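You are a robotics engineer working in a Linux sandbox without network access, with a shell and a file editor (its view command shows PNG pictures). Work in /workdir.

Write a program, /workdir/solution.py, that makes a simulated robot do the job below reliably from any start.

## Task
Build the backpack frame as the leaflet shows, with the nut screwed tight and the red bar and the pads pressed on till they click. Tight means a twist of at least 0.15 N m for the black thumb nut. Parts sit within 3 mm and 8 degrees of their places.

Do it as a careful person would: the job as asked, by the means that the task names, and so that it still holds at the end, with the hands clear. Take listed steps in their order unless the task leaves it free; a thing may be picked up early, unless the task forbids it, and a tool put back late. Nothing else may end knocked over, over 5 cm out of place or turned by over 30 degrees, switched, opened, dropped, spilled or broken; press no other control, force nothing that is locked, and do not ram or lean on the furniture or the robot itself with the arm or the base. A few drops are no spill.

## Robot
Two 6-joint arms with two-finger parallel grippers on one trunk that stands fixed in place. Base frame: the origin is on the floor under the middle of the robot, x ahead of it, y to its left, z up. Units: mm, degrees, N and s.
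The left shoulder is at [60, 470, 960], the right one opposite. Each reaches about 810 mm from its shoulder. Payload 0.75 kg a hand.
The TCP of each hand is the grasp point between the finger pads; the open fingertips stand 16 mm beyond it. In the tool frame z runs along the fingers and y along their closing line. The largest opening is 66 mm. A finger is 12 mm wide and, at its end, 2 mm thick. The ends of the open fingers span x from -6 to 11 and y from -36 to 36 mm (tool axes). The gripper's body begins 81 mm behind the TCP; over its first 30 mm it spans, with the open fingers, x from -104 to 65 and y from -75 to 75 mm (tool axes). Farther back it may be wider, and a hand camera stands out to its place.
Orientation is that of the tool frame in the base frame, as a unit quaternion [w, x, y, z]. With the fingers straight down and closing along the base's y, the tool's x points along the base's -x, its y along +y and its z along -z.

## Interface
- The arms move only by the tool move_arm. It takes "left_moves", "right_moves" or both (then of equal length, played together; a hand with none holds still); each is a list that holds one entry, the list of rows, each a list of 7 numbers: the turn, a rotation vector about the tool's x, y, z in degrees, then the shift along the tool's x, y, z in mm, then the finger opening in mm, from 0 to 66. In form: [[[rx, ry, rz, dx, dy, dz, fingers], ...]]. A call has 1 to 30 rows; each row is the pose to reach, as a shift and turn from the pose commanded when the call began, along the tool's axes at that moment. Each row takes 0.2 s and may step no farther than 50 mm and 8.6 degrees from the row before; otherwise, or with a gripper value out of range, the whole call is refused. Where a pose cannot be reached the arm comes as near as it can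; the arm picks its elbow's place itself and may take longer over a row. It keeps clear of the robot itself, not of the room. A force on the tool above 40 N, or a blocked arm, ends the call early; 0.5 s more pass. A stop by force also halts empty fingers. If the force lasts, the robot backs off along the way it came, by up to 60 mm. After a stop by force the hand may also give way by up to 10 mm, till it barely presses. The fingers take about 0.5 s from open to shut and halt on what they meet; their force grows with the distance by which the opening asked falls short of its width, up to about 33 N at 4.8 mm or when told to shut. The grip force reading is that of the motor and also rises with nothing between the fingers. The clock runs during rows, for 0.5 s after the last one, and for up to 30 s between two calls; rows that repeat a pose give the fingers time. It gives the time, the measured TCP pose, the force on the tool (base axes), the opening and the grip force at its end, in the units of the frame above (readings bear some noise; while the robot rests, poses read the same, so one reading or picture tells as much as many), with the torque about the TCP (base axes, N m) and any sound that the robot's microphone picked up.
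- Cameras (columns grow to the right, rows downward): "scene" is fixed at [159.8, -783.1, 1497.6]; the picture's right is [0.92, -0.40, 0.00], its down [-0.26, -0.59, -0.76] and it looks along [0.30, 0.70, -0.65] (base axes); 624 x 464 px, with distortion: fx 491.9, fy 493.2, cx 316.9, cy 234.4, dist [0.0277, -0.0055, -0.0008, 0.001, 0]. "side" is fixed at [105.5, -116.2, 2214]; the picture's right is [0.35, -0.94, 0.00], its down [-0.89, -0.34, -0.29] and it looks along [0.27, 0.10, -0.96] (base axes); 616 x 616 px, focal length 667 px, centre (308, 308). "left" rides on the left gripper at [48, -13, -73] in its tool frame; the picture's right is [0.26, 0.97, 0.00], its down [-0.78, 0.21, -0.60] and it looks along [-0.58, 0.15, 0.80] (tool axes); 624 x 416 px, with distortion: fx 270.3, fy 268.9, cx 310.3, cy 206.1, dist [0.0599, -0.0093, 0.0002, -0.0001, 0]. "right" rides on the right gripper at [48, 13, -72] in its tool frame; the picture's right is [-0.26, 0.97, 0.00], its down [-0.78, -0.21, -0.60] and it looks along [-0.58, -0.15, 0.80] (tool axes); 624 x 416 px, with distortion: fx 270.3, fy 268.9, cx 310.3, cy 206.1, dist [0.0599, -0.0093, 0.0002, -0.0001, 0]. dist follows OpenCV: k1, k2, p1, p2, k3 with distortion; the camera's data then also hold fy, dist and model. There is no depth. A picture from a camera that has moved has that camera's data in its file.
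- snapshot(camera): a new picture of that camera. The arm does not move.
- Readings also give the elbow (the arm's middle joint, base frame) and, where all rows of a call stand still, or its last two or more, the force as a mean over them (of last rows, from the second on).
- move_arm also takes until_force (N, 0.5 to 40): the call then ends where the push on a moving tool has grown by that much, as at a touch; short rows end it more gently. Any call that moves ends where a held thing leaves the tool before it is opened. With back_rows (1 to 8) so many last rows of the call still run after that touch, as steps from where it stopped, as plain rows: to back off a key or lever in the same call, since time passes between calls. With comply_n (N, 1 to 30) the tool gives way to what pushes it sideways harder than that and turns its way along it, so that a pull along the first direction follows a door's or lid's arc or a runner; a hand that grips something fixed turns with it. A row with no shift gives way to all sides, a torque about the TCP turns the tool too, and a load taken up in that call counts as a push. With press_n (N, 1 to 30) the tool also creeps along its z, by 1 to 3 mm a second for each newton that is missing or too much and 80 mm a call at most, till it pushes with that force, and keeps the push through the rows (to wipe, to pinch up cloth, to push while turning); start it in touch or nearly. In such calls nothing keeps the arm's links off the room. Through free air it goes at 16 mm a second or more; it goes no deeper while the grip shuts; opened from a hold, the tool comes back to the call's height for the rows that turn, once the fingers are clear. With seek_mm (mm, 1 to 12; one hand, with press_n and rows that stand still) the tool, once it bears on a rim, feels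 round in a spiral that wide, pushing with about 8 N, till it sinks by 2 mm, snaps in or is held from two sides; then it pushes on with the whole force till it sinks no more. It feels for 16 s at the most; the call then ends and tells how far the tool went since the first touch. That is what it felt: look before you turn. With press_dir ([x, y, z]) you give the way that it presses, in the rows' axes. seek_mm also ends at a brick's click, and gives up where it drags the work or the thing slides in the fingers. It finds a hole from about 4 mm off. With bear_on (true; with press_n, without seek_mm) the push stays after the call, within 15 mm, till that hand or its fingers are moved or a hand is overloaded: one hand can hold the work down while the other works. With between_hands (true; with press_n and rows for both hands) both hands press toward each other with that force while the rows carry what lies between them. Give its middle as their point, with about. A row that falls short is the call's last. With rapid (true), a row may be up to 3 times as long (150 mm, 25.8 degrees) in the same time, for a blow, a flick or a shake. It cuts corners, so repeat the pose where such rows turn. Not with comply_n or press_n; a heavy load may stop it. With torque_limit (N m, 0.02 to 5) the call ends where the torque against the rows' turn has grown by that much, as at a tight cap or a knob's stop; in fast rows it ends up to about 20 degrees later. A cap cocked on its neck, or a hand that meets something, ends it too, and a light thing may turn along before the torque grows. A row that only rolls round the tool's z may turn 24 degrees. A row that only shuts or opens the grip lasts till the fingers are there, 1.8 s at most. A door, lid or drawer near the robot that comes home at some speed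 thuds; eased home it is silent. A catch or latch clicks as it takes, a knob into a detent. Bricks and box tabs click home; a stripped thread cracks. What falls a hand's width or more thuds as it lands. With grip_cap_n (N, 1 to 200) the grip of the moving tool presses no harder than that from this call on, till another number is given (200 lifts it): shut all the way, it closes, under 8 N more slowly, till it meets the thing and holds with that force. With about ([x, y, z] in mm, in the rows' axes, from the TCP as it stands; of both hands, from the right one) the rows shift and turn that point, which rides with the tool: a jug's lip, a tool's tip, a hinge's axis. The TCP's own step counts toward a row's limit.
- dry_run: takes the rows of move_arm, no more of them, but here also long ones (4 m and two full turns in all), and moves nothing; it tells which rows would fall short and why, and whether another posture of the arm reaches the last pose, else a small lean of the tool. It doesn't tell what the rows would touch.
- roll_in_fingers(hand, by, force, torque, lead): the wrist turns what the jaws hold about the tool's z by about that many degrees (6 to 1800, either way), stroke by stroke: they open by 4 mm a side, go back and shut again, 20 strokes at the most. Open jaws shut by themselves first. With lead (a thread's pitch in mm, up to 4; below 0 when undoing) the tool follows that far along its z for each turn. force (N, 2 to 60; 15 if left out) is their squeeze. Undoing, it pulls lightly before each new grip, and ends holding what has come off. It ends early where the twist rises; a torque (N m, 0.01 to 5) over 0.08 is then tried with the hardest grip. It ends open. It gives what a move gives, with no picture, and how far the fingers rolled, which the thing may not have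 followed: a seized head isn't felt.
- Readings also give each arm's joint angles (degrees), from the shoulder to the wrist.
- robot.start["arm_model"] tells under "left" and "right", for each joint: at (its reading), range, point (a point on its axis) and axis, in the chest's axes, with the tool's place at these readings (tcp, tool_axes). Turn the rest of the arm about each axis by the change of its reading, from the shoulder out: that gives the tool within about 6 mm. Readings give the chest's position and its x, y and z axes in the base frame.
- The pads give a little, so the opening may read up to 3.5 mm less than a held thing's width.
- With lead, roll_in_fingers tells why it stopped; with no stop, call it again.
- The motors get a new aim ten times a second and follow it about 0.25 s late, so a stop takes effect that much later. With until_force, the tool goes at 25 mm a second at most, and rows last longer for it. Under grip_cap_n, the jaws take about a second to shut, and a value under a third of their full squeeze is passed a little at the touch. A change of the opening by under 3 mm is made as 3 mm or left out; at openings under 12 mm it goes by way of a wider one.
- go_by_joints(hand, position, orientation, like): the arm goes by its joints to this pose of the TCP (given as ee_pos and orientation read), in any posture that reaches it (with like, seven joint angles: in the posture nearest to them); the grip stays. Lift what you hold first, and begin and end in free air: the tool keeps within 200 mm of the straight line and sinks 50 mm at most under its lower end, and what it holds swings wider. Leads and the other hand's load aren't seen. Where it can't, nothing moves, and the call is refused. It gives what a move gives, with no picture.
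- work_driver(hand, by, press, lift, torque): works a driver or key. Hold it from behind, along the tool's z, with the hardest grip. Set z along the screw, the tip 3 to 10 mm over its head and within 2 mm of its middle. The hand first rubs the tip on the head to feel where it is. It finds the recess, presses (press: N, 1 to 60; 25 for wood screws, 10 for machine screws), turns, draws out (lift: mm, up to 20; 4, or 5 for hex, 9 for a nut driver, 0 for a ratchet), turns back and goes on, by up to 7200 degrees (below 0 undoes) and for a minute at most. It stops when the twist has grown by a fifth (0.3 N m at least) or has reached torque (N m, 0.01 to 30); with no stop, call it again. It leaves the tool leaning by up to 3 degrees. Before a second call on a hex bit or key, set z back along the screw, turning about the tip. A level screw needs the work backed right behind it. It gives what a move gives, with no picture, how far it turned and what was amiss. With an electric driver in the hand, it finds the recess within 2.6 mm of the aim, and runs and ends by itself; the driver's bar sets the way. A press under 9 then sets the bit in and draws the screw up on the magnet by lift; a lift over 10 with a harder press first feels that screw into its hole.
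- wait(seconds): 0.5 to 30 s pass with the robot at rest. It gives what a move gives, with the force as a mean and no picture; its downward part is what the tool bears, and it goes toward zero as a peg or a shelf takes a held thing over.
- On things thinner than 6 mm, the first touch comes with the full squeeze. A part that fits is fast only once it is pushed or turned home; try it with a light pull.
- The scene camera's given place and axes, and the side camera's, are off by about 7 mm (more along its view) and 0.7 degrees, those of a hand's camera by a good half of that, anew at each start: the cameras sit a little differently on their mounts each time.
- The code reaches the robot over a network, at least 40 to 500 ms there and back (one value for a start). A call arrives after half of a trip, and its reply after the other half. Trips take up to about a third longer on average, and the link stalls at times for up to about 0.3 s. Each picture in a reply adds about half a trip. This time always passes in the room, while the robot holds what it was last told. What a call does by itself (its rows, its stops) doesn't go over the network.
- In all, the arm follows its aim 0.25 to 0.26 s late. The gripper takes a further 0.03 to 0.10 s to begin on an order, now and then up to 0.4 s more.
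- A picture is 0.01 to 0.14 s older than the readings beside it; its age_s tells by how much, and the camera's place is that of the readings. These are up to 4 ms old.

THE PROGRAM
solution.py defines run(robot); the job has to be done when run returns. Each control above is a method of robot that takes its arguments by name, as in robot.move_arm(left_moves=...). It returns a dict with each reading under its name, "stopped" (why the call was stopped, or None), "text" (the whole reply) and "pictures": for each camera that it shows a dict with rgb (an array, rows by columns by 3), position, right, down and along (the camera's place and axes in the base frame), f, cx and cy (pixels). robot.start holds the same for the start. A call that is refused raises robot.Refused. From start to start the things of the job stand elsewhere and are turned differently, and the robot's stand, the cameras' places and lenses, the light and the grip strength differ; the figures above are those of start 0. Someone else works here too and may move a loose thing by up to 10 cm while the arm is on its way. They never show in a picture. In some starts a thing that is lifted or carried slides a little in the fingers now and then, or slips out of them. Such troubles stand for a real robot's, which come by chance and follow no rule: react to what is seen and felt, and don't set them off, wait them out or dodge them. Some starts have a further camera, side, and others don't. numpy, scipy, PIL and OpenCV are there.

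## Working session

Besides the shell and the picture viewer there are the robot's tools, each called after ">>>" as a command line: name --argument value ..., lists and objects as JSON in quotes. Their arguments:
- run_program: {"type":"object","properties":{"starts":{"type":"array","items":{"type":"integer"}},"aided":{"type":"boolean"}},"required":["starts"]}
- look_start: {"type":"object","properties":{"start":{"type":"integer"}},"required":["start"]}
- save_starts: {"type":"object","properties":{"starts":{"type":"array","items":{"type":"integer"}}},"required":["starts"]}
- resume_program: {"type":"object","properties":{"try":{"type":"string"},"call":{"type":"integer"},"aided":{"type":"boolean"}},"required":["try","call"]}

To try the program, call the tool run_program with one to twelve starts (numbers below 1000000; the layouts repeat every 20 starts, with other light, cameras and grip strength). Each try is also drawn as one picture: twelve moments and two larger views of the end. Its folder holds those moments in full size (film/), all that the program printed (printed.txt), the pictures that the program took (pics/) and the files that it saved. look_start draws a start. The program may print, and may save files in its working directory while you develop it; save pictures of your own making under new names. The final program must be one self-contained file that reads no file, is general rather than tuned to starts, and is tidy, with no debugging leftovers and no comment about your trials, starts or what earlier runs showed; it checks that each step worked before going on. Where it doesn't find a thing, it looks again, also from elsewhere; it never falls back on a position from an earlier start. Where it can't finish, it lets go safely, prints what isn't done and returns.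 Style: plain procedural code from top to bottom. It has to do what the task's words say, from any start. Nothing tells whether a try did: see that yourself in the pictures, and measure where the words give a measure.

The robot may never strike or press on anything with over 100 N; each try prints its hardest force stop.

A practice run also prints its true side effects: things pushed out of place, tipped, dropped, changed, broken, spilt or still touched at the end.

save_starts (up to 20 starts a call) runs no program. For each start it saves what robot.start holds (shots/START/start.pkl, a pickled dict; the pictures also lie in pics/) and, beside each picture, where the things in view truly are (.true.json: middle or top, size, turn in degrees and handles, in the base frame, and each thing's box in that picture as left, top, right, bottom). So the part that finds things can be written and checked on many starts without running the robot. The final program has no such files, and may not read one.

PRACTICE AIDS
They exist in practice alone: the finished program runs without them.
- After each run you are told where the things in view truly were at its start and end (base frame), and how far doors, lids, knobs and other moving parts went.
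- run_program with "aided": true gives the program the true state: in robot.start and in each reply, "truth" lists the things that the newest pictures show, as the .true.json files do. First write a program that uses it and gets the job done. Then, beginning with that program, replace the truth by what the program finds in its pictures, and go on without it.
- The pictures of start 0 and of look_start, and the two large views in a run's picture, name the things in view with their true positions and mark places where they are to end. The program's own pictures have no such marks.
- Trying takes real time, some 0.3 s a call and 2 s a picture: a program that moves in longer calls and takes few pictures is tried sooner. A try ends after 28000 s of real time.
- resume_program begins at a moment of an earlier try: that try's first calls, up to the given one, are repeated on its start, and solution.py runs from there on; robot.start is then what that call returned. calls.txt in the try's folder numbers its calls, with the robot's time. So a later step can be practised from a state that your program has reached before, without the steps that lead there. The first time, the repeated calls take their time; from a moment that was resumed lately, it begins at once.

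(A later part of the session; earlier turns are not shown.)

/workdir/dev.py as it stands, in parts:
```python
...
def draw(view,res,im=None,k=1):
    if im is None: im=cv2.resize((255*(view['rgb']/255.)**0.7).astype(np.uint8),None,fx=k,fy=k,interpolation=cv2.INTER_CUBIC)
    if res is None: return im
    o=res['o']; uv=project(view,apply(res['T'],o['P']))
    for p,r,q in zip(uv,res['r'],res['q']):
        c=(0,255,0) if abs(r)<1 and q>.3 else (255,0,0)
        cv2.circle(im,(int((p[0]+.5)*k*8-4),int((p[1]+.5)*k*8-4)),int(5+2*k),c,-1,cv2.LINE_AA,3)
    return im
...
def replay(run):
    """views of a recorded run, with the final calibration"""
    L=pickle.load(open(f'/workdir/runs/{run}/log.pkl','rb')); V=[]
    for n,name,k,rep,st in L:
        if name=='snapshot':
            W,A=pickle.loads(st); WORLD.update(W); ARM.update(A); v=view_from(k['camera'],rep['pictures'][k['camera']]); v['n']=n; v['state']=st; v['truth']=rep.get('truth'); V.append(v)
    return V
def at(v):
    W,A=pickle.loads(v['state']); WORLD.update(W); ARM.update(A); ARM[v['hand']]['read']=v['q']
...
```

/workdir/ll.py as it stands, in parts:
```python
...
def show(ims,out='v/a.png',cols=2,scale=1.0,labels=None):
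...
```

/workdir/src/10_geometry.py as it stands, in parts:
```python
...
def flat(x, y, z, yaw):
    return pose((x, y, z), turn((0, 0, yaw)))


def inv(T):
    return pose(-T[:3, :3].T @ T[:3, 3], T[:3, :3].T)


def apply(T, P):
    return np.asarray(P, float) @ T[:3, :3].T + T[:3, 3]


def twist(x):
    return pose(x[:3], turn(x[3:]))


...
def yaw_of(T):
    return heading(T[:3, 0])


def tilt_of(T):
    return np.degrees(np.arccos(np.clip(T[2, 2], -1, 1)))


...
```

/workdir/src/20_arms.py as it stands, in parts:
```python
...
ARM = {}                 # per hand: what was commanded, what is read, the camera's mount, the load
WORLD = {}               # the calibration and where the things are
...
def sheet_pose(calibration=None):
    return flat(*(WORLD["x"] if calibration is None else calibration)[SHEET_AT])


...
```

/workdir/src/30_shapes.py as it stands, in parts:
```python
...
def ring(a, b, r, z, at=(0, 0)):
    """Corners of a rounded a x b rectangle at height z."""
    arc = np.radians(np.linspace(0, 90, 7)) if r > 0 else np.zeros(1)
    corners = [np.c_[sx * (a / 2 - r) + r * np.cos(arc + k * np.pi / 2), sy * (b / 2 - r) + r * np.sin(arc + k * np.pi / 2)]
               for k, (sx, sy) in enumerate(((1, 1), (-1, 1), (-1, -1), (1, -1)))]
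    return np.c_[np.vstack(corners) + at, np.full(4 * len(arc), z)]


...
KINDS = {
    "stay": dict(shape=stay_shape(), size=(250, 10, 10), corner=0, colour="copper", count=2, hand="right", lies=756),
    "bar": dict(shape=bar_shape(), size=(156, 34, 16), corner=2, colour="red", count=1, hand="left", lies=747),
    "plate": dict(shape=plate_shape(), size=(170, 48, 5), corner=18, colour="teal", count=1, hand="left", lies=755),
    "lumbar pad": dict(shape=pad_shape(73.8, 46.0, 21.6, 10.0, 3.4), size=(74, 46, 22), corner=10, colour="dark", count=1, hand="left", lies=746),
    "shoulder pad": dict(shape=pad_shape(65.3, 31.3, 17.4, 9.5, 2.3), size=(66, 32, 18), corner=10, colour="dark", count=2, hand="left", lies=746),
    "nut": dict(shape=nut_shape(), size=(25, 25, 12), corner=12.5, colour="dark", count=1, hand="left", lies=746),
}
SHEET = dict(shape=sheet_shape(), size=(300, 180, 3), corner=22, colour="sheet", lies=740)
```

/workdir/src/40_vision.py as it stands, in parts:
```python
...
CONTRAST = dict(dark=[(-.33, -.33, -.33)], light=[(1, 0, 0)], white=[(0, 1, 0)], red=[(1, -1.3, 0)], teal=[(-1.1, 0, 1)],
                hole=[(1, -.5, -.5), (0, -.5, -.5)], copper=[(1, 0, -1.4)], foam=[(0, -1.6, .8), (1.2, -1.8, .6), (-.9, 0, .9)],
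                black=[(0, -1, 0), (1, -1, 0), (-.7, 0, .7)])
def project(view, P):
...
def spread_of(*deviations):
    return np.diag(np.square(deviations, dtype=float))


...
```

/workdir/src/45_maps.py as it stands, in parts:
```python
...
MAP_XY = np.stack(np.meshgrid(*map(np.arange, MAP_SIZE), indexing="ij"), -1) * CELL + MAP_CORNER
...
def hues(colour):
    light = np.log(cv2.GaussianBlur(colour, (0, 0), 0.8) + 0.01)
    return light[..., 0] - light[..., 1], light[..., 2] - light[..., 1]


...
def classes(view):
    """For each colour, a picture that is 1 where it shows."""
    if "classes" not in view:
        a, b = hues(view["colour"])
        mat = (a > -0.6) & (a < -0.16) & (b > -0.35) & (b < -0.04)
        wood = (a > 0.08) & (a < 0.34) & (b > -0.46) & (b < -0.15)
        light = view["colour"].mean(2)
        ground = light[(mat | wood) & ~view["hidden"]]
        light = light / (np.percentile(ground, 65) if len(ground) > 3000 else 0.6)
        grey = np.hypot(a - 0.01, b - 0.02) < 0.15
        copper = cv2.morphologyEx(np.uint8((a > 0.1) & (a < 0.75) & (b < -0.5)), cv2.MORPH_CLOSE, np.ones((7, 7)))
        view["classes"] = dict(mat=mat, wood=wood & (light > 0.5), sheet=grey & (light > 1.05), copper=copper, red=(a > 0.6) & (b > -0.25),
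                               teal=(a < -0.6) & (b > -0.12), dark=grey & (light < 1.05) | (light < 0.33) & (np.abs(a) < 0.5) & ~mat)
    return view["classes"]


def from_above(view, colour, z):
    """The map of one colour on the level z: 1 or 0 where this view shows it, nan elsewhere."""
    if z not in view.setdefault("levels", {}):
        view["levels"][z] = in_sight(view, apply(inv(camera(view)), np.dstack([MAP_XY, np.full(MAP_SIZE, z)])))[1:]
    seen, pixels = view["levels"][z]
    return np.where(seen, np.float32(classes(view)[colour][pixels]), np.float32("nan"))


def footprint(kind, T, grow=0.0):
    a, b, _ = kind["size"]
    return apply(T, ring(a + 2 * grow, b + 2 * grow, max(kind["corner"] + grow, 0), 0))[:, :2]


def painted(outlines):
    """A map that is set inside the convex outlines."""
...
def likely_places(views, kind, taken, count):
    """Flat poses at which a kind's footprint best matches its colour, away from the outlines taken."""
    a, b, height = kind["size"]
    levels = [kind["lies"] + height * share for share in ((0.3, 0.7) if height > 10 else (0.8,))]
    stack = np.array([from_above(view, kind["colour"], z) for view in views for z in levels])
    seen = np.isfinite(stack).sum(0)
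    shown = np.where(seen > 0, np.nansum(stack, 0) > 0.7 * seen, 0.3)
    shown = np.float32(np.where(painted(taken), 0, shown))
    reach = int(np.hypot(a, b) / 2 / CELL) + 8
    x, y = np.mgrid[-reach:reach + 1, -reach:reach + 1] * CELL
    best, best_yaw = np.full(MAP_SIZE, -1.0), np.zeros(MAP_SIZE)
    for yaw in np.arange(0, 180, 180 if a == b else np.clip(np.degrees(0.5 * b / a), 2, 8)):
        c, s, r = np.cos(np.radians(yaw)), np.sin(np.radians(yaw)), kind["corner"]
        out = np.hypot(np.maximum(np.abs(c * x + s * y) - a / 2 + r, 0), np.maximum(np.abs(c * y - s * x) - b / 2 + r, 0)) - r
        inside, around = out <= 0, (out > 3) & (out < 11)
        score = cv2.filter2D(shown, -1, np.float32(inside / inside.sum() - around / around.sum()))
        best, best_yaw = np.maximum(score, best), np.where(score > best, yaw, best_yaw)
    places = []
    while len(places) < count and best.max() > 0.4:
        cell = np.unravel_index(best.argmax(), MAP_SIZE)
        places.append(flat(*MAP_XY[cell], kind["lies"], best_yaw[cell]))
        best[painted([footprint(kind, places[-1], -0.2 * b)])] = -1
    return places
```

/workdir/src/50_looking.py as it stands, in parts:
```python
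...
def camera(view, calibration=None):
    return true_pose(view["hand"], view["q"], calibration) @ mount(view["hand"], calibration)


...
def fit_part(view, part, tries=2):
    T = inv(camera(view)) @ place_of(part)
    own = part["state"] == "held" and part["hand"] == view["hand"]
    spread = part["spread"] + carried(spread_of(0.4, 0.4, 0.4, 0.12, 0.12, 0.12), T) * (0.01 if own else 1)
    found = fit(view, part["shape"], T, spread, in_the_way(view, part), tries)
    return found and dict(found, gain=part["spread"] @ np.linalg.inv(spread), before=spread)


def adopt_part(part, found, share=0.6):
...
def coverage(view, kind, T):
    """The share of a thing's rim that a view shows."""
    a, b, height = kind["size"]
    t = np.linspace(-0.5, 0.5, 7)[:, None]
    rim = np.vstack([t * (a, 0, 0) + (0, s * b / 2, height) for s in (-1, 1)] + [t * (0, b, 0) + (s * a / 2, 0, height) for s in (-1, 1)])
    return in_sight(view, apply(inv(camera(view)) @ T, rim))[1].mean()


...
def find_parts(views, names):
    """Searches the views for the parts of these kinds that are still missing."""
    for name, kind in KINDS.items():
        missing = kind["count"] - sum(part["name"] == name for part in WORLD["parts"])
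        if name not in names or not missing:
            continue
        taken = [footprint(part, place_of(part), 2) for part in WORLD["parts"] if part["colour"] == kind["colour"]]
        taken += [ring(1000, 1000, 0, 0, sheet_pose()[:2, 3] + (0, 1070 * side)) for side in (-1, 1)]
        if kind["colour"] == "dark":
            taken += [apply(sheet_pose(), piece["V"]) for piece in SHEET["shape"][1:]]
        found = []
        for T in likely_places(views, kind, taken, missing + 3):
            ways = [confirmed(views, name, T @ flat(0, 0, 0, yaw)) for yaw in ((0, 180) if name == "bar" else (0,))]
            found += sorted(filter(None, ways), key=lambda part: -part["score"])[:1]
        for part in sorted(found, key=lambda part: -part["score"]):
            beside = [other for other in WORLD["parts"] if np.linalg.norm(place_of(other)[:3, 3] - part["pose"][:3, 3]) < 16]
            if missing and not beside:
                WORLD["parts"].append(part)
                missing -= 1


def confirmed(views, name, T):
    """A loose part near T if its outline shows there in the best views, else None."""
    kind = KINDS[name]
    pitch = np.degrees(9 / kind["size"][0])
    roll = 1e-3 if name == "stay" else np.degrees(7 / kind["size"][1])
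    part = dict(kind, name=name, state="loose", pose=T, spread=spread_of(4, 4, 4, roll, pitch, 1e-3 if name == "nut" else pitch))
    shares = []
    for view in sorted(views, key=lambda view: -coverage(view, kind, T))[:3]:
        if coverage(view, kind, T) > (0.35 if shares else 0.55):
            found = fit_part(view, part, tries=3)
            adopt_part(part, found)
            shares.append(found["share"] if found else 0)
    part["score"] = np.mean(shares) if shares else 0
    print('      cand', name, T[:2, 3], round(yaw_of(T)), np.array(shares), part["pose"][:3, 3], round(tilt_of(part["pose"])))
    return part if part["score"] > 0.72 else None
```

```bash
cd /workdir && cat > t.py <<'P'
exec(open('dev.py').read())
ims=[]
for run in ('010_start15','010_start8'):
    V=replay(run)
    ims+=[v['rgb'] for v in V[-4:]]
ll.show(ims,cols=2,scale=1.0)
P
python t.py
```

```text
(no output)
```

View /workdir/v/a.png

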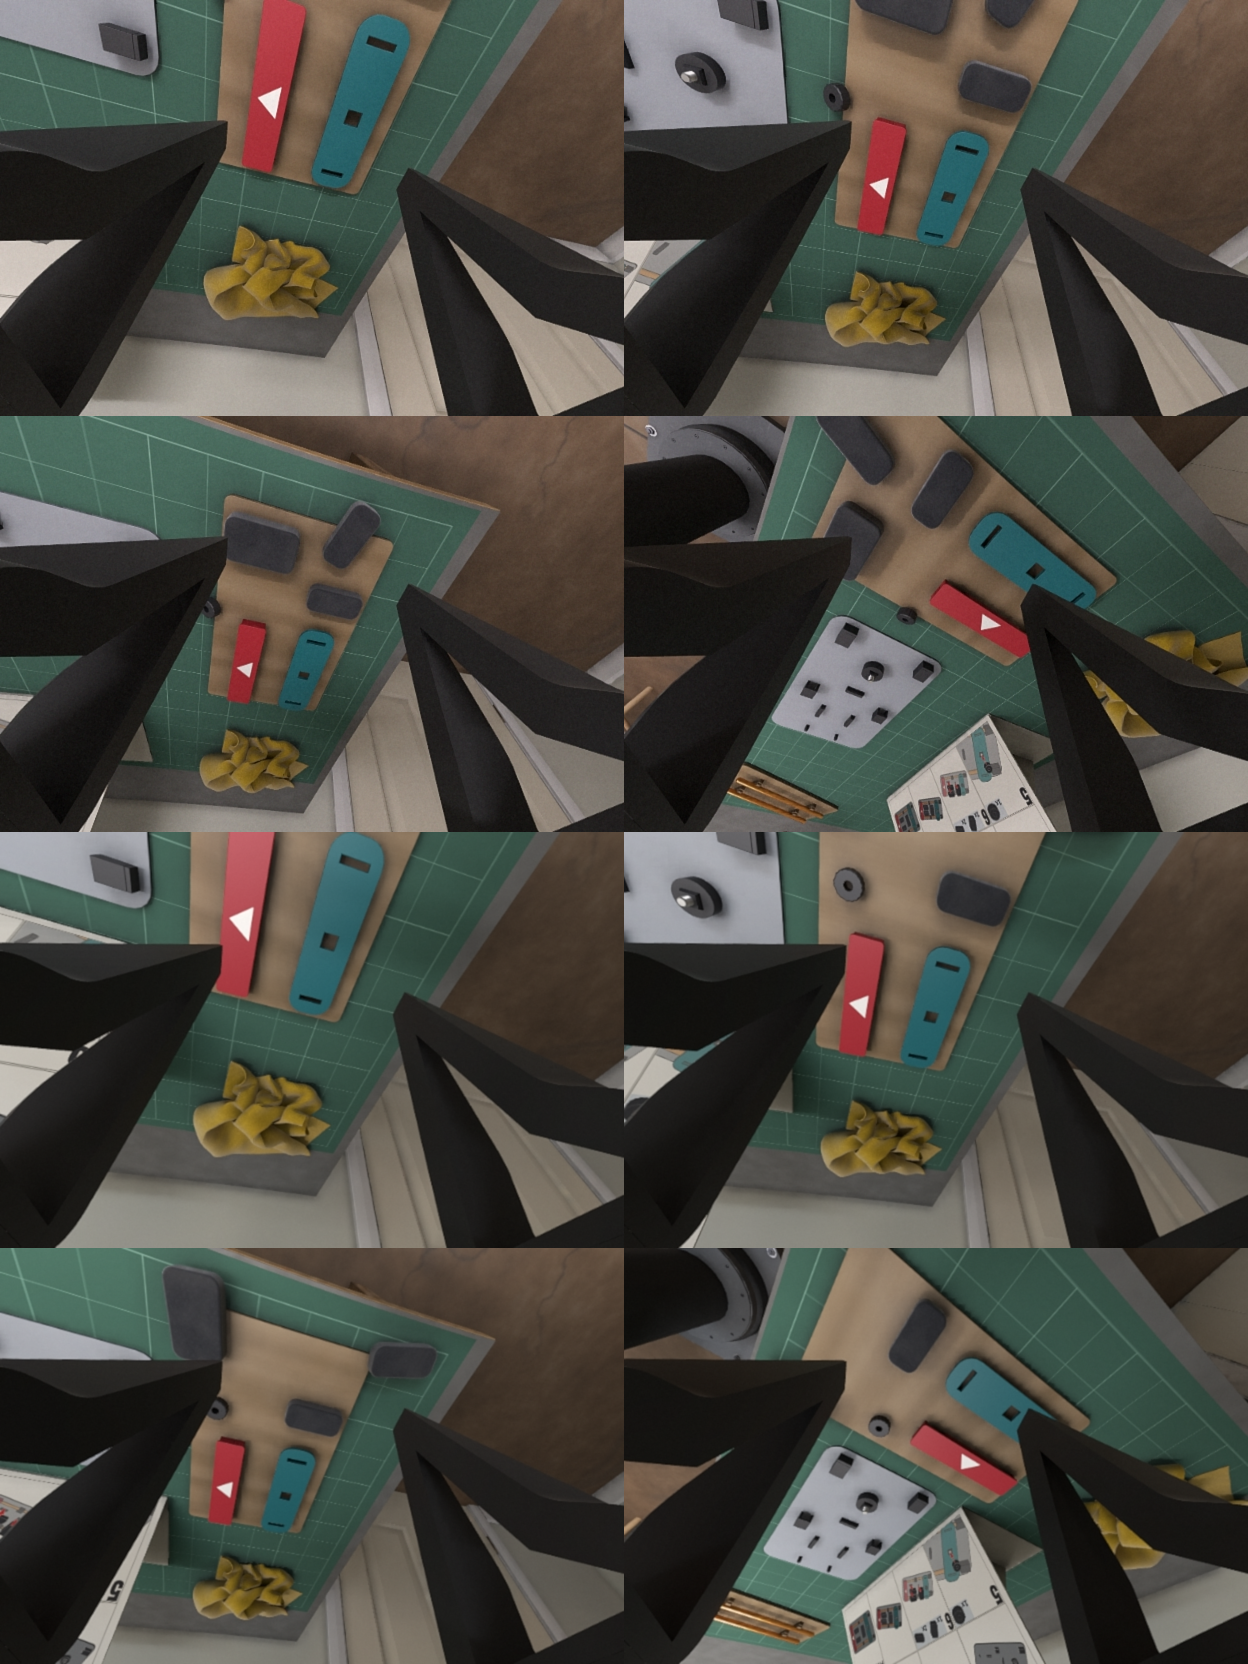

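```bash
cd /workdir && cat > t.py <<'P'
exec(open('dev.py').read())
ims=[]
V=replay('010_start15'); at(V[-1]); WORLD['parts']=[]
def crop(v,f,k=5,r=60):
    im=draw(v,f,k=k); c=project(v,f['T'][:3,3]).astype(int); 
    im=np.pad(im,((r*k,r*k),(r*k,r*k),(0,0)))
    return im[c[1]*k:(c[1]+2*r)*k,c[0]*k:(c[0]+2*r)*k]
for name,T in (('shoulder pad',flat(377.5,466.5,748,73+90)),('shoulder pad',flat(456,475.5,748,-1+90)),('nut',flat(507,331,746,0))):
  for v in V[-3:]:
    kind=KINDS[name]
    part=dict(kind,name=name,state='loose',pose=T,spread=spread_of(1.5,1.5,1,2,2,2) if name!='nut' else spread_of(3,3,3,20,20,1e-3))
    f=fit_part(v,part,3)
    if f: print(name,f['share'],f['met'],f['x'],coverage(v,kind,T)); ims.append(crop(v,f,4,50))
ll.show(ims,cols=3)
P
python t.py
```

```text
shoulder pad 0.8785311783125489 11.61234223402904 [ 0.15  0.16 -0.02  0.02 -0.40 -0.11] 0.39285714285714285
shoulder pad 0.8871986786911366 31.367717531541256 [-0.50  0.37 -0.02  0.08 -0.29 -0.18] 1.0
shoulder pad 0.8195293085690504 26.86614141252319 [-0.72 -0.42 -0.03 -0.08  0.22 -0.65] 0.6071428571428571
shoulder pad 0.9631095914488278 37.222698061184346 [-0.62 -0.67 -0.00  0.43  0.13  0.14] 1.0
shoulder pad 1.0 29.402043213154027 [-0.57 -0.65  0.12  0.04  0.18  0.24] 1.0
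shoulder pad 0.7617324775989539 30.269229700974925 [-0.17 -1.78 -0.50 -0.95 -0.01  0.26] 1.0
nut 0.9624258226391692 21.218119282773863 [ 0.73  2.22 -0.27 27.29  1.52  0.01] 1.0
nut 0.7121703438787406 6.3859532575416305 [ 0.67 -0.66  0.65  5.65  2.96 -0.00] 0.5357142857142857
nut 0.7253918900434742 11.449047169628704 [ 0.38  0.83 -0.59 11.67  5.30  0.00] 1.0Traceback (most recent call last):
  File "/workdir/t.py", line 14, in <module>
    ll.show(ims,cols=3)
    ~~~~~~~^^^^^^^^^^^^
  File "/workdir/ll.py", line 14, in show
    ims=[cv2.resize(i,None,fx=scale,fy=scale,interpolation=cv2.INTER_AREA if scale<1 else cv2.INTER_CUBIC) for i in ims]
         ~~~~~~~~~~^^^^^^^^^^^^^^^^^^^^^^^^^^^^^^^^^^^^^^^^^^^^^^^^^^^^^^^^^^^^^^^^^^^^^^^^^^^^^^^^^^^^^^^
cv2.error: OpenCV(4.12.0) /io/opencv/modules/imgproc/src/resize.cpp:4208: error: (-215:Assertion failed) !ssize.empty() in function 'resize'
```

```bash
cd /workdir && cat >> dev.py <<'P'
def crop(v,f,k=4,r=50,T=None):
    im=draw(v,f,k=k); c=np.clip(project(v,(f['T'] if T is None else T)[:3,3]).astype(int),0,(623,415))
    im=np.pad(im,((r*k,r*k),(r*k,r*k),(0,0)))
    return im[c[1]*k:(c[1]+2*r)*k,c[0]*k:(c[0]+2*r)*k]
P
sed -i '/^def crop/,+3d' t.py && python t.py >/dev/null
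```

```text
(no output)
```

View /workdir/v/a.png

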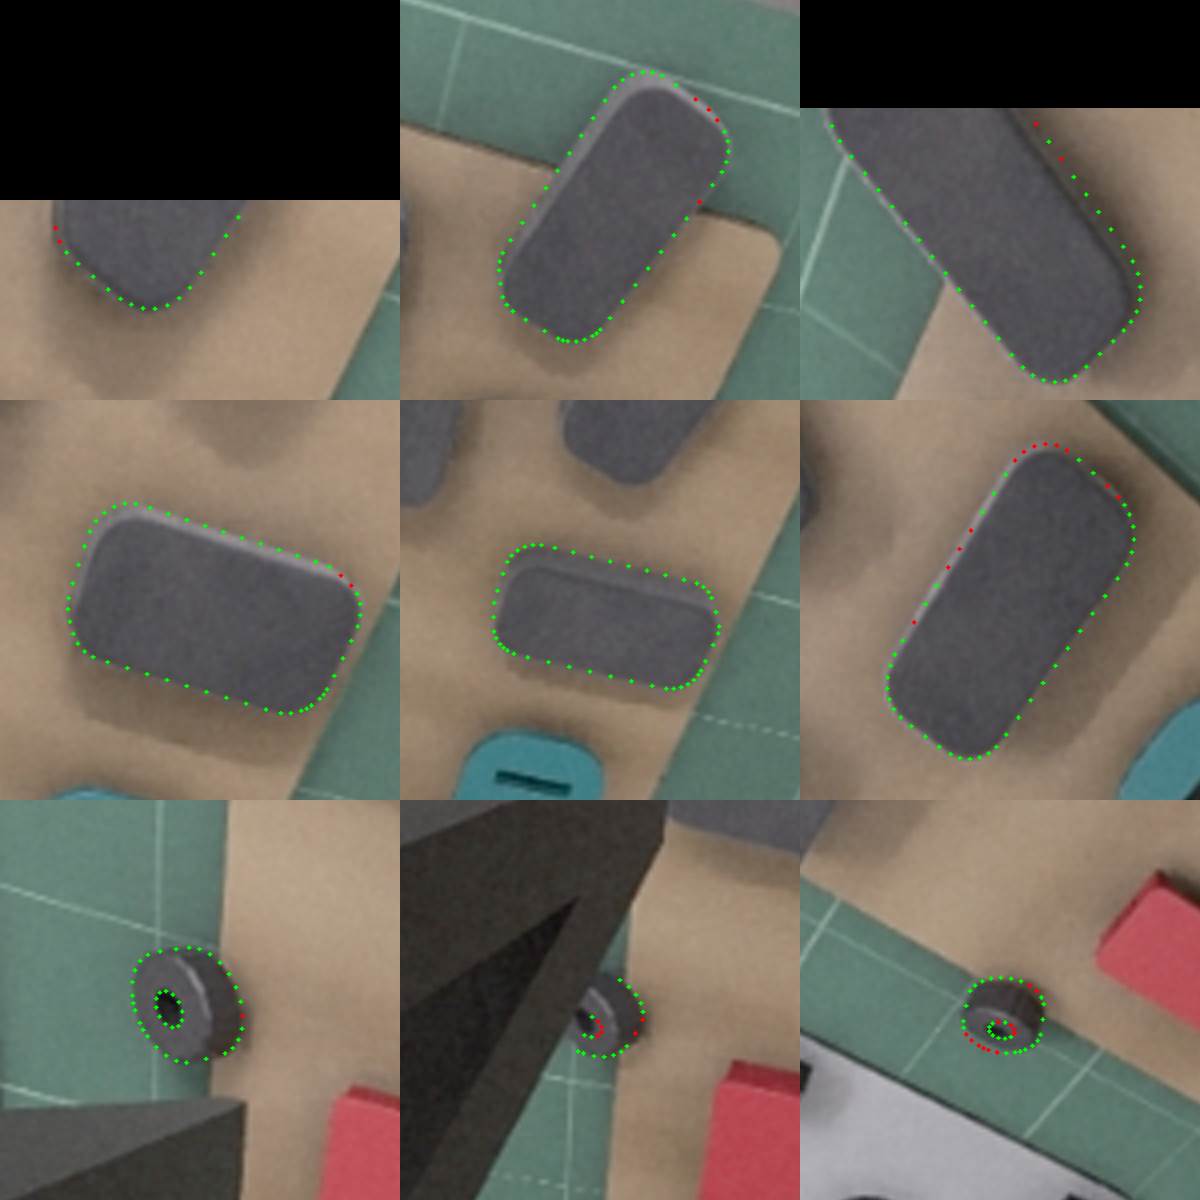

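```bash
cd /workdir && cat > sub.py <<'P'
def sub(f,a,b):
    f='/workdir/src/'+f if '/' not in f else f
    s=open(f).read(); assert s.count(a)==1,(f,s.count(a),a); open(f,'w').write(s.replace(a,b))
P
python - <<'P'
from sub import sub
sub('40_vision.py','foam=[(0, -1.6, .8), (1.2, -1.8, .6), (-.9, 0, .9)]','foam=[(0, -.6, .3), (1.6, -2.4, .8), (-1.1, 0, 1.1)]')
sub('45_maps.py','''view["classes"] = dict(mat=mat, wood=wood & (light > 0.5), sheet=grey & (light > 1.05), copper=copper, red=(a > 0.6) & (b > -0.25),
''','''view["classes"] = dict(mat=mat, wood=wood & (light > 0.5), ground=mat | wood, sheet=grey & (light > 1.05), copper=copper, red=(a > 0.6) & (b > -0.25),
''')
sub('45_maps.py','''    stack = np.array([from_above(view, kind["colour"], z) for view in views for z in levels])
    seen = np.isfinite(stack).sum(0)
    shown = np.where(seen > 0, np.nansum(stack, 0) > 0.7 * seen, 0.3)
    shown = np.float32(np.where(painted(taken), 0, shown))
''','''    shown = np.float32(np.where(painted(taken), 0, agreed(views, kind["colour"], levels, 0.7, 0.3)))
    crowded = np.float32(np.maximum(shown, 0.7 - 0.7 * agreed(views, "ground", levels, 0.3, 0.5)))
''')
sub('45_maps.py','''        score = cv2.filter2D(shown, -1, np.float32(inside / inside.sum() - around / around.sum()))
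''','''        score = cv2.filter2D(shown, -1, np.float32(inside / inside.sum())) - cv2.filter2D(crowded, -1, np.float32(around / around.sum()))
''')
sub('45_maps.py','''def footprint(kind''','''def agreed(views, colour, levels, share, unseen):
    """The map of where more than that share of the views show a colour; unseen stands where none shows anything."""
    stack = np.array([from_above(view, colour, z) for view in views for z in levels])
    seen = np.isfinite(stack).sum(0)
    return np.where(seen > 0, np.nansum(stack, 0) > share * seen, unseen)


def footprint(kind''')
sub('45_maps.py','best.max() > 0.4','best.max() > 0.3')
sub('50_looking.py','''        taken += [ring(1000, 1000, 0, 0, sheet_pose()[:2, 3] + (0, 1070 * side)) for side in (-1, 1)]
''','')
sub('50_looking.py','''part["score"] > 0.72''','''part["score"] > 0.62''')
sub('45_maps.py','''    places = []
''','''    best[np.linalg.norm(MAP_XY - ARM[views[0]["hand"]]["shoulder"][:2], axis=2) > 800] = -1
    places = []
''')
P
cat > t.py <<'P'
exec(open('dev.py').read())
for run,k in (('010_start15',4),('010_start8',4),('009_start18',8),('009_start8',8)):
    V=replay(run); L=[v for v in V if v['hand']=='left'][5:5+k]; at(V[-1]); WORLD['parts']=[]
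    t=time.time(); find_parts(L,[n for n in KINDS if n!='stay']); print(run,time.time()-t)
    for p in WORLD['parts']: print(p['name'],p['pose'][:3,3],round(yaw_of(p['pose'])),round(tilt_of(p['pose'])),round(p['score'],2))
P
python t.py
```

```text
      cand bar [ 596.00  386.00] 0 [ 0.97  0.99  0.99] [ 592.74  385.54  747.97] 1
      cand bar [ 596.00  386.00] 180 [ 0.80  0.74  0.79] [ 590.76  385.63  748.38] 1
      cand bar [ 522.00  386.00] 0 [ 0.31  0.33  0.38] [ 522.00  386.00  747.00] 0
      cand bar [ 522.00  386.00] 180 [ 0.33  0.34  0.39] [ 522.00  386.00  747.00] 0
      cand bar [ 670.00  384.00] 0 [ 0.42  0.39  0.39] [ 670.00  384.00  747.00] 0
      cand bar [ 670.00  384.00] 180 [ 0.40  0.40  0.42] [ 670.00  384.00  747.00] 0
      cand bar [ 594.00  374.00] 169 [ 0.79  0.82  0.82] [ 590.77  385.03  747.64] 3
      cand bar [ 594.00  374.00] -11 [ 0.87  0.90  0.87] [ 591.89  384.40  747.27] 5
      cand plate [ 590.00  470.00] 0 [ 0.99  0.99  1.00] [ 588.85  470.56  755.43] 0
      cand plate [ 668.00  468.00] 176 [ 0.38  0.35  0.33] [ 668.00  468.00  755.00] 0
      cand plate [ 588.00  486.00] 168 [ 0.99  0.99  1.00] [ 588.95  470.80  755.22] 0
      cand lumbar pad [ 408.00  380.00] 88 [ 1.00  0.88  0.98] [ 408.30  380.62  747.99] 2
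      cand lumbar pad [ 374.00  464.00] 152 [ 0.39  0.67] [ 375.25  471.43  743.62] 10
      cand lumbar pad [ 458.00  474.00] 112 [ 0.23  0.26  0.23] [ 458.00  474.00  746.00] 0
      cand lumbar pad [ 388.00  474.00] 168 [ 0.40  0.43  0.36] [ 388.00  474.00  746.00] 0
      cand shoulder pad [ 378.00  466.00] 160 [ 0.98  0.84  0.95] [ 378.17  466.27  748.70] 1
      cand shoulder pad [ 458.00  476.00] 88 [ 1.00  1.00  0.99] [ 456.72  474.96  748.41] 2
      cand shoulder pad [ 468.00  474.00] 112 [ 0.36  1.00  0.86] [ 458.61  475.32  747.33] 8
      cand shoulder pad [ 384.00  476.00] 128 [ 0.25  0.26] [ 384.00  476.00  746.00] 0
      cand shoulder pad [ 448.00  480.00] 112 [ 0.32  0.89  0.99] [ 456.83  475.49  748.10] 2
      cand nut [ 506.00  330.00] 0 [ 0.66  0.69  0.87] [ 507.35  331.47  745.34] 11
      cand nut [ 514.00  326.00] 0 [ 0.66  0.56  0.68] [ 509.92  327.69  743.70] 8
      cand nut [ 236.00  268.00] 0 [] [ 236.00  268.00  746.00] 0
      cand nut [ 514.00  336.00] 0 [ 0.81  0.96  0.90] [ 508.34  333.32  745.30] 25
010_start15 7.378815174102783
bar [ 592.74  385.54  747.97] -1 1 0.98
plate [ 588.95  470.80  755.22] 179 0 0.99
lumbar pad [ 408.30  380.62  747.99] 89 2 0.95
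shoulder pad [ 456.72  474.96  748.41] 89 2 1.0
shoulder pad [ 378.17  466.27  748.70] 163 1 0.92
nut [ 508.34  333.32  745.30] 0 25 0.89
      cand bar [ 642.00  306.00] 0 [ 0.99  0.87  0.89] [ 640.50  305.65  745.36] 3
      cand bar [ 642.00  306.00] 180 [ 0.81  0.77  0.75] [ 640.36  305.59  745.29] 3
      cand bar [ 716.00  302.00] 175 [ 0.40  0.39  0.31] [ 716.00  302.00  747.00] 0
      cand bar [ 716.00  302.00] -5 [ 0.40  0.44  0.34] [ 716.00  302.00  747.00] 0
      cand bar [ 568.00  306.00] 0 [ 0.36  0.26  0.37] [ 568.00  306.00  747.00] 0
      cand bar [ 568.00  306.00] 180 [ 0.38  0.26  0.36] [ 568.00  306.00  747.00] 0
      cand bar [ 642.00  294.00] 169 [ 0.84  0.80  0.74] [ 641.51  304.65  744.14] 5
      cand bar [ 642.00  294.00] -11 [ 0.99  0.83  0.89] [ 641.96  304.74  744.02] 4
      cand plate [ 636.00  392.00] 176 [ 1.00  1.00  1.00] [ 637.29  391.68  755.06] 1
      cand plate [ 714.00  388.00] 176 [ 0.33  0.37  0.36] [ 714.00  388.00  755.00] 0
      cand lumbar pad [ 434.00  264.00] 8 [ 0.81] [ 432.25  265.46  748.03] 1
      cand lumbar pad [ 504.00  398.00] 112 [ 0.17  0.24  0.21] [ 504.00  398.00  746.00] 0
      cand lumbar pad [ 416.00  458.00] 88 [ 0.33] [ 416.00  458.00  746.00] 0
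      cand lumbar pad [ 430.00  456.00] 104 [ 0.39  0.02] [ 430.00  456.00  746.00] 0
      cand shoulder pad [ 418.00  464.00] 104 [ 0.98] [ 418.56  462.98  746.26] 7
      cand shoulder pad [ 506.00  396.00] 88 [ 1.00  1.00  0.92] [ 504.39  396.17  747.01] 2
      cand shoulder pad [ 428.00  468.00] 128 [ 0.71] [ 421.11  466.10  742.36] 7
      cand shoulder pad [ 496.00  400.00] 112 [ 1.00  1.00  0.92] [ 504.18  396.32  747.37] 2
      cand shoulder pad [ 348.00  324.00] 104 [ 0.06] [ 348.00  324.00  746.00] 0
      cand nut [ 294.00  252.00] 0 [ 0.17] [ 294.00  252.00  746.00] 0
      cand nut [ 506.00  534.00] 0 [ 0.17] [ 506.00  534.00  746.00] 0
      cand nut [ 348.00  348.00] 0 [ 0.04] [ 348.00  348.00  746.00] 0
      cand nut [ 496.00  534.00] 0 [ 0.17] [ 496.00  534.00  746.00] 0
010_start8 5.975423336029053
bar [ 640.50  305.65  745.36] -1 3 0.91
plate [ 637.29  391.68  755.06] 179 1 1.0
lumbar pad [ 432.25  265.46  748.03] 5 1 0.81
shoulder pad [ 418.56  462.98  746.26] 101 7 0.98
shoulder pad [ 504.39  396.17  747.01] 89 2 0.97
      cand bar [ 584.00  366.00] 0 [ 0.91  0.99  1.00] [ 580.41  365.59  749.39] 0
      cand bar [ 584.00  366.00] 180 [ 0.83  0.79  0.74] [ 580.29  365.55  748.80] 1
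      cand bar [ 510.00  366.00] 0 [ 0.34  0.32  0.34] [ 510.00  366.00  747.00] 0
      cand bar [ 510.00  366.00] 180 [ 0.34  0.31  0.34] [ 510.00  366.00  747.00] 0
      cand bar [ 658.00  366.00] 0 [ 0.43  0.42  0.43] [ 658.00  366.00  747.00] 0
      cand bar [ 658.00  366.00] 180 [ 0.39  0.39  0.38] [ 658.00  366.00  747.00] 0
      cand bar [ 582.00  354.00] 169 [ 0.83  0.79  0.79] [ 581.18  364.90  747.41] 3
      cand bar [ 582.00  354.00] -11 [ 0.90  0.90  0.98] [ 581.68  363.70  747.51] 7
      cand plate [ 578.00  450.00] 0 [ 1.00  1.00  1.00] [ 577.39  450.84  755.94] 1
      cand plate [ 578.00  466.00] 16 [ 0.29  0.31  0.06] [ 578.00  466.00  755.00] 0
      cand plate [ 656.00  448.00] 176 [ 0.35  0.36  0.32] [ 656.00  448.00  755.00] 0
      cand lumbar pad [ 380.00  296.00] 80 [ 0.85  0.90] [ 378.85  298.50  746.90] 7
      cand lumbar pad [ 444.00  456.00] 112 [ 0.16  0.26  0.19] [ 444.00  456.00  746.00] 0
      cand lumbar pad [ 382.00  454.00] 112 [ 0.32  0.24] [ 382.00  454.00  746.00] 0
      cand lumbar pad [ 296.00  236.00] 48 [ 0.22] [ 296.00  236.00  746.00] 0
      cand shoulder pad [ 446.00  454.00] 88 [ 0.99  1.00  0.99] [ 444.68  454.09  748.38] 1
      cand shoulder pad [ 384.00  454.00] 96 [ 1.00  0.84] [ 382.03  454.18  748.88] 3
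      cand shoulder pad [ 210.00  168.00] 48 [] [ 210.00  168.00  746.00] 0
      cand shoulder pad [ 436.00  458.00] 64 [ 0.33  0.25  0.46] [ 436.00  458.00  746.00] 0
      cand shoulder pad [ 294.00  242.00] 48 [ 0.17] [ 294.00  242.00  746.00] 0
      cand nut [ 468.00  310.00] 0 [ 0.99  0.94  0.94] [ 467.62  312.09  746.28] 29
      cand nut [ 200.00  150.00] 0 [] [ 200.00  150.00  746.00] 0
      cand nut [ 306.00  262.00] 0 [ 0.16] [ 306.00  262.00  746.00] 0
      cand nut [ 334.00  594.00] 0 [ 0.25  0.10  0.12] [ 334.00  594.00  746.00] 0
009_start18 8.272523880004883
bar [ 580.41  365.59  749.39] 0 0 0.97
plate [ 577.39  450.84  755.94] 0 1 1.0
lumbar pad [ 378.85  298.50  746.90] 80 7 0.87
shoulder pad [ 444.68  454.09  748.38] 90 1 0.99
shoulder pad [ 382.03  454.18  748.88] 90 3 0.92
nut [ 467.62  312.09  746.28] 0 29 0.96
      cand bar [ 644.00  306.00] 0 [ 0.99  0.91  0.99] [ 640.75  306.51  746.83] 2
      cand bar [ 644.00  306.00] 180 [ 0.83  0.81  0.71] [ 637.95  307.09  748.69] 1
      cand bar [ 718.00  306.00] 0 [ 0.40  0.43  0.38] [ 718.00  306.00  747.00] 0
      cand bar [ 718.00  306.00] 180 [ 0.41  0.38  0.38] [ 718.00  306.00  747.00] 0
      cand bar [ 570.00  308.00] 0 [ 0.31  0.35  0.29] [ 570.00  308.00  747.00] 0
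      cand bar [ 570.00  308.00] 180 [ 0.33  0.35  0.29] [ 570.00  308.00  747.00] 0
      cand plate [ 636.00  392.00] 176 [ 1.00  1.00  0.99] [ 637.42  391.14  754.42] 1
      cand plate [ 714.00  388.00] 176 [ 0.34  0.35  0.35] [ 714.00  388.00  755.00] 0
      cand lumbar pad [ 434.00  264.00] 8 [ 0.90  0.79] [ 432.55  265.55  748.21] 1
      cand lumbar pad [ 416.00  464.00] 112 [ 0.36  0.50  0.71] [ 413.00  460.25  746.16] 4
      cand lumbar pad [ 504.00  398.00] 112 [ 0.18  0.25  0.22] [ 504.00  398.00  746.00] 0
      cand lumbar pad [ 428.00  472.00] 96 [ 0.39  0.41  0.25] [ 428.00  472.00  746.00] 0
      cand shoulder pad [ 418.00  464.00] 104 [ 0.95  0.98  1.00] [ 419.01  463.65  746.54] 8
      cand shoulder pad [ 506.00  396.00] 88 [ 1.00  1.00  0.99] [ 504.55  395.91  747.34] 2
      cand shoulder pad [ 326.00  166.00] 48 [ 0.46] [ 326.00  166.00  746.00] 0
      cand shoulder pad [ 428.00  468.00] 128 [ 0.45  0.29  0.28] [ 428.00  468.00  746.00] 0
      cand shoulder pad [ 496.00  400.00] 64 [ 0.30  1.00  0.99] [ 504.28  396.45  747.07] 3
      cand nut [ 302.00  144.00] 0 [ 0.11] [ 302.00  144.00  746.00] 0
      cand nut [ 418.00  538.00] 0 [ 0.17  0.12  0.06] [ 418.00  538.00  746.00] 0
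      cand nut [ 600.00  534.00] 0 [ 0.15  0.10  0.01] [ 600.00  534.00  746.00] 0
      cand nut [ 408.00  538.00] 0 [ 0.16  0.04  0.06] [ 408.00  538.00  746.00] 0
009_start8 7.905131101608276
bar [ 640.75  306.51  746.83] -1 2 0.96
plate [ 637.42  391.14  754.42] 179 1 1.0
lumbar pad [ 432.55  265.55  748.21] 5 1 0.84
shoulder pad [ 504.55  395.91  747.34] 89 2 1.0
shoulder pad [ 419.01  463.65  746.54] 101 8 0.98
```

```bash
cd /workdir && cat > t.py <<'P'
exec(open('dev.py').read())
V=replay('010_start8'); L=V[-4:]; at(V[-1]); ims=[]
for v in L[1:]:
    c=project(v,apply(inv(camera(v)),(524,285,754))).astype(int); a,b=hues(v['colour']); C=classes(v)
    sl=np.s_[c[1]-30:c[1]+30,c[0]-30:c[0]+30]
    ims+=[v['rgb'][sl],np.uint8(255*np.dstack([C['dark'],C['ground'],C['sheet']]))[sl]]
    print(a[c[1]-8:c[1]+8:3,c[0]-8:c[0]+8:3],b[c[1]-8:c[1]+8:3,c[0]-8:c[0]+8:3],v['colour'].mean(2)[c[1]-8:c[1]+8:3,c[0]-8:c[0]+8:3],sep='\n')
print(ARM['left']['gains'])
ll.show(ims,cols=2,scale=5)
P
python t.py
```

```text
[[ 0.02  0.02  0.02  0.03  0.02  0.02]
 [ 0.02  0.02  0.04  0.05  0.03  0.02]
 [ 0.02  0.03  0.17  0.13  0.05  0.03]
 [ 0.02  0.03  0.16  0.11  0.08  0.03]
 [ 0.02  0.02  0.04  0.11  0.06  0.03]
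 [ 0.04  0.03  0.02  0.03  0.02  0.02]]
[[-0.01 -0.01 -0.01 -0.01 -0.01 -0.01]
 [-0.01 -0.01 -0.03 -0.03 -0.02 -0.01]
 [-0.01 -0.02 -0.14 -0.11 -0.05 -0.01]
 [-0.01 -0.02 -0.20 -0.13 -0.07 -0.02]
 [-0.01 -0.01 -0.04 -0.08 -0.04 -0.01]
 [-0.02 -0.01 -0.01 -0.01 -0.01 -0.01]]
[[ 0.76  0.75  0.76  0.76  0.76  0.76]
 [ 0.74  0.75  0.59  0.60  0.75  0.74]
 [ 0.73  0.71  0.07  0.31  0.46  0.73]
 [ 0.74  0.73  0.05  0.32  0.34  0.74]
 [ 0.71  0.73  0.39  0.11  0.32  0.72]
 [ 0.71  0.72  0.72  0.70  0.72  0.72]]
[[ 0.08  0.05  0.07  0.04  0.11  0.20]
 [ 0.07  0.04  0.02  0.02  0.02  0.06]
 [ 0.06  0.04  0.03  0.03  0.02  0.03]
 [ 0.10  0.03  0.10  0.04  0.03  0.01]
 [ 0.05  0.02  0.02  0.05  0.02  0.02]
 [ 0.10  0.05  0.03  0.02  0.02  0.04]]
[[-0.20 -0.20 -0.12 -0.04 -0.07 -0.23]
 [-0.21 -0.18 -0.03 -0.00 -0.00 -0.06]
 [-0.19 -0.10 -0.01 -0.01 -0.01 -0.01]
 [-0.16 -0.04  0.01 -0.01 -0.01 -0.01]
 [-0.08 -0.01 -0.00  0.00 -0.02 -0.01]
 [-0.14 -0.04 -0.02 -0.01 -0.02 -0.02]]
[[ 0.20  0.20  0.20  0.42  0.21  0.17]
 [ 0.19  0.20  0.51  0.62  0.57  0.26]
 [ 0.19  0.23  0.58  0.62  0.62  0.59]
 [ 0.19  0.49  0.02  0.08  0.58  0.60]
 [ 0.29  0.60  0.18  0.11  0.57  0.61]
 [ 0.68  0.57  0.59  0.59  0.59  0.58]]
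[[ 0.15  0.08  0.05  0.08  0.14  0.21]
 [ 0.06  0.02  0.02  0.02  0.02  0.07]
 [ 0.03  0.02  0.02  0.03  0.02  0.02]
 [ 0.03  0.02  0.07  0.06  0.02  0.02]
 [ 0.06  0.03  0.03  0.02  0.02  0.03]
 [ 0.12  0.08  0.04  0.03  0.05  0.10]]
[[-0.19 -0.06 -0.04 -0.04 -0.18 -0.29]
 [-0.05 -0.02 -0.02 -0.02 -0.03 -0.10]
 [-0.02 -0.02 -0.02 -0.02 -0.02 -0.03]
 [-0.03 -0.02 -0.01  0.01 -0.02 -0.02]
 [-0.07 -0.02 -0.01 -0.01 -0.02 -0.03]
 [-0.17 -0.08 -0.03 -0.03 -0.04 -0.11]]
[[ 0.38  0.28  0.37  0.28  0.13  0.12]
 [ 0.60  0.73  0.72  0.71  0.65  0.19]
 [ 0.72  0.72  0.66  0.68  0.69  0.68]
 [ 0.71  0.69  0.00  0.02  0.67  0.69]
 [ 0.69  0.70  0.51  0.43  0.69  0.67]
 [ 0.94  0.69  0.69  0.69  0.67  0.68]]
[ 1.01  1.00  0.96]
```

```bash
cd /workdir && python - <<'P'
from sub import sub
sub('45_maps.py','dark=grey & (light < 1.05) |','dark=grey & (light < 1.4) |')
sub('45_maps.py','''    crowded = np.float32(np.maximum(shown, 0.7 - 0.7 * agreed(views, "ground", levels, 0.3, 0.5)))
''','''    bare = np.maximum(agreed(views, "ground", levels, 0.3, 0.5), painted([] if kind is SHEET else [footprint(SHEET, sheet_pose())]))
    crowded = np.float32(np.maximum(shown, 0.7 - 0.7 * bare))
''')
sub('45_maps.py','best[painted([footprint(kind, places[-1], -0.2 * b)])] = -1','best[painted([footprint(kind, places[-1], min(8, 0.3 * b))])] = -1')
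P
cat > t.py <<'P'
exec(open('dev.py').read())
for run,k in (('010_start15',4),('010_start8',4),('009_start18',8),('009_start8',8)):
    V=replay(run); L=[v for v in V if v['hand']=='left'][5:5+k]; at(V[-1]); WORLD['parts']=[]
    t=time.time(); find_parts(L,[n for n in KINDS if n!='stay']); print(run,time.time()-t)
    for p in WORLD['parts']: print(p['name'],p['pose'][:3,3],round(yaw_of(p['pose'])),round(tilt_of(p['pose'])),round(p['score'],2))
P
python t.py | grep -v cand
```

```text
010_start15 5.623962879180908
bar [ 592.74  385.54  747.97] -1 1 0.98
plate [ 588.85  470.56  755.43] -1 0 0.99
lumbar pad [ 408.30  380.62  747.99] 89 2 0.95
shoulder pad [ 456.72  474.96  748.41] 89 2 1.0
shoulder pad [ 378.17  466.27  748.70] 163 1 0.92
nut [ 460.00  132.00  746.00] 0 0 0.77
010_start8 5.950336694717407
bar [ 640.50  305.65  745.36] -1 3 0.91
plate [ 637.29  391.68  755.06] 179 1 1.0
lumbar pad [ 432.25  265.46  748.03] 5 1 0.81
shoulder pad [ 418.56  462.98  746.26] 101 7 0.98
shoulder pad [ 504.36  396.17  747.04] 89 2 0.97
nut [ 523.05  286.03  747.51] 0 1 1.0
009_start18 6.838032245635986
bar [ 580.41  365.59  749.39] 0 0 0.97
plate [ 577.39  450.84  755.94] 0 1 1.0
lumbar pad [ 378.85  298.50  746.90] 80 7 0.87
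shoulder pad [ 444.68  454.09  748.38] 90 1 0.99
shoulder pad [ 381.66  454.08  749.16] 90 1 0.93
nut [ 467.62  312.09  746.28] 0 29 0.96
009_start8 7.768035411834717
bar [ 640.75  306.51  746.83] -1 2 0.96
plate [ 637.42  391.14  754.42] 179 1 1.0
lumbar pad [ 432.55  265.55  748.21] 5 1 0.84
shoulder pad [ 504.55  395.91  747.34] 89 2 1.0
shoulder pad [ 419.01  463.65  746.54] 101 8 0.98
nut [ 523.51  285.94  748.63] 0 0 0.99
```

```bash
cd /workdir && python - <<'P'
from sub import sub
s=open('src/50_looking.py').read()
i=s.index('    shares = []\n'); 
s=s[:i]+'''    met, shown = 0.0, 6.0
    for view in sorted(views, key=lambda view: np.linalg.norm((camera(view) - T)[:3, 3]) / 600 - coverage(view, kind, T))[:3]:
        found = coverage(view, kind, T) > (0.35 if met else 0.55) and fit_part(view, part, tries=3)
        if found:
            adopt_part(part, found)
            met, shown = met + found["met"], shown + found["met"] / max(found["share"], 0.01)
    part["score"] = met / shown
    print('      cand', name, T[:2, 3], round(yaw_of(T)), round(met), round(part["score"],2), part["pose"][:3, 3], round(tilt_of(part["pose"])))
    return part if part["score"] > 0.62 else None

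'''
open('src/50_looking.py','w').write(s)
P
python t.py | grep -v "cand [bpls]"
```

```text
      cand nut [ 506.00  330.00] 0 34 0.63 [ 507.35  331.47  745.34] 11
      cand nut [ 588.00  132.00] 0 2 0.18 [ 588.00  132.00  746.00] 0
      cand nut [ 460.00  132.00] 0 5 0.41 [ 460.00  132.00  746.00] 0
      cand nut [ 334.00  590.00] 0 7 0.23 [ 334.00  590.00  746.00] 0
010_start15 5.391266584396362
bar [ 592.75  385.56  748.00] -1 1 0.95
plate [ 588.85  470.56  755.43] -1 0 0.97
lumbar pad [ 408.30  380.62  747.99] 89 2 0.9
shoulder pad [ 456.66  474.92  748.35] 89 2 0.94
shoulder pad [ 378.17  466.27  748.70] 163 1 0.86
nut [ 507.35  331.47  745.34] 0 11 0.63
      cand nut [ 524.00  286.00] 0 55 0.9 [ 523.05  286.03  747.51] 1
      cand nut [ 630.00   74.00] 0 5 0.42 [ 630.00   74.00  746.00] 0
      cand nut [ 508.00   76.00] 0 5 0.37 [ 508.00   76.00  746.00] 0
      cand nut [ 568.00  170.00] 0 13 0.47 [ 568.00  170.00  746.00] 0
010_start8 6.089382171630859
bar [ 638.94  305.72  746.42] -1 3 0.88
plate [ 637.21  391.48  754.98] 179 1 0.98
lumbar pad [ 432.25  265.46  748.03] 5 1 0.71
shoulder pad [ 504.40  396.08  747.01] 89 2 0.92
shoulder pad [ 418.56  462.98  746.26] 101 7 0.83
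nut [ 523.05  286.03  747.51] 0 1 0.9
      cand nut [ 468.00  310.00] 0 73 0.89 [ 467.67  312.05  746.27] 29
      cand nut [ 200.00  150.00] 0 0 0.0 [ 200.00  150.00  746.00] 0
      cand nut [ 508.00  594.00] 0 8 0.12 [ 508.00  594.00  746.00] 0
      cand nut [ 588.00  130.00] 0 7 0.35 [ 588.00  130.00  746.00] 0
009_start18 7.567567348480225
bar [ 580.41  365.59  749.39] 0 0 0.93
plate [ 576.46  450.74  756.91] 0 1 0.98
lumbar pad [ 378.85  298.50  746.90] 80 7 0.83
shoulder pad [ 444.68  454.09  748.38] 90 1 0.94
shoulder pad [ 381.66  454.08  749.16] 90 1 0.85
nut [ 467.67  312.05  746.27] 0 29 0.89
      cand nut [ 524.00  286.00] 0 60 0.9 [ 523.51  285.94  748.63] 0
      cand nut [ 632.00   74.00] 0 7 0.33 [ 632.00   74.00  746.00] 0
      cand nut [ 398.00  538.00] 0 9 0.13 [ 398.00  538.00  746.00] 0
      cand nut [ 568.00  170.00] 0 12 0.44 [ 568.00  170.00  746.00] 0
009_start8 7.665234088897705
bar [ 640.75  306.21  747.28] -1 2 0.89
plate [ 637.42  391.14  754.42] 179 1 0.98
lumbar pad [ 432.55  265.55  748.21] 5 1 0.79
shoulder pad [ 504.55  395.91  747.34] 89 2 0.94
shoulder pad [ 419.09  463.83  745.92] 101 7 0.92
nut [ 523.51  285.94  748.63] 0 0 0.9
```

```bash
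cd /workdir && python - <<'P'
from sub import sub
sub('50_looking.py','''            ways = [confirmed(views, name, T @ flat(0, 0, 0, yaw)) for yaw in ((0, 180) if name == "bar" else (0,))]
''','''            ways = [confirmed(views, name, T @ twist(np.array(x))) for x in POSTURES.get(name, [(0, 0, 0, 0, 0, 0)])]
''')
sub('30_shapes.py','''SHEET = dict(''','''# The bar may lie either way round, and the nut may lean steeply on the edge of its board.
POSTURES = {"bar": [(0, 0, 0, 0, 0, yaw) for yaw in (0, 180)],
            "nut": [(-y / 9, x / 9, 0, x, y, 0) for x, y in ((0, 0), (28, 0), (-28, 0), (0, 28), (0, -28))]}
SHEET = dict(''')
P
python t.py | grep -v "cand"
```

```text
010_start15 7.41890549659729
bar [ 592.75  385.56  748.00] -1 1 0.95
plate [ 588.85  470.56  755.43] -1 0 0.97
lumbar pad [ 408.30  380.62  747.99] 89 2 0.9
shoulder pad [ 456.66  474.92  748.35] 89 2 0.94
shoulder pad [ 378.17  466.27  748.70] 163 1 0.86
nut [ 507.61  333.70  746.45] 0 30 0.83
010_start8 7.8382768630981445
bar [ 638.94  305.72  746.42] -1 3 0.88
plate [ 637.21  391.48  754.98] 179 1 0.98
lumbar pad [ 432.25  265.46  748.03] 5 1 0.71
shoulder pad [ 504.40  396.08  747.01] 89 2 0.92
shoulder pad [ 418.56  462.98  746.26] 101 7 0.83
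nut [ 523.05  286.03  747.51] 0 1 0.9
009_start18 9.544175386428833
bar [ 580.41  365.59  749.39] 0 0 0.93
plate [ 576.46  450.74  756.91] 0 1 0.98
lumbar pad [ 378.85  298.50  746.90] 80 7 0.83
shoulder pad [ 444.68  454.09  748.38] 90 1 0.94
shoulder pad [ 381.66  454.08  749.16] 90 1 0.85
nut [ 467.67  312.05  746.27] 0 29 0.89
009_start8 9.618823051452637
bar [ 640.75  306.21  747.28] -1 2 0.89
plate [ 637.42  391.14  754.42] 179 1 0.98
lumbar pad [ 432.55  265.55  748.21] 5 1 0.79
shoulder pad [ 504.55  395.91  747.34] 89 2 0.94
shoulder pad [ 419.09  463.83  745.92] 101 7 0.92
nut [ 524.20  286.00  748.37] 0 4 0.91
```

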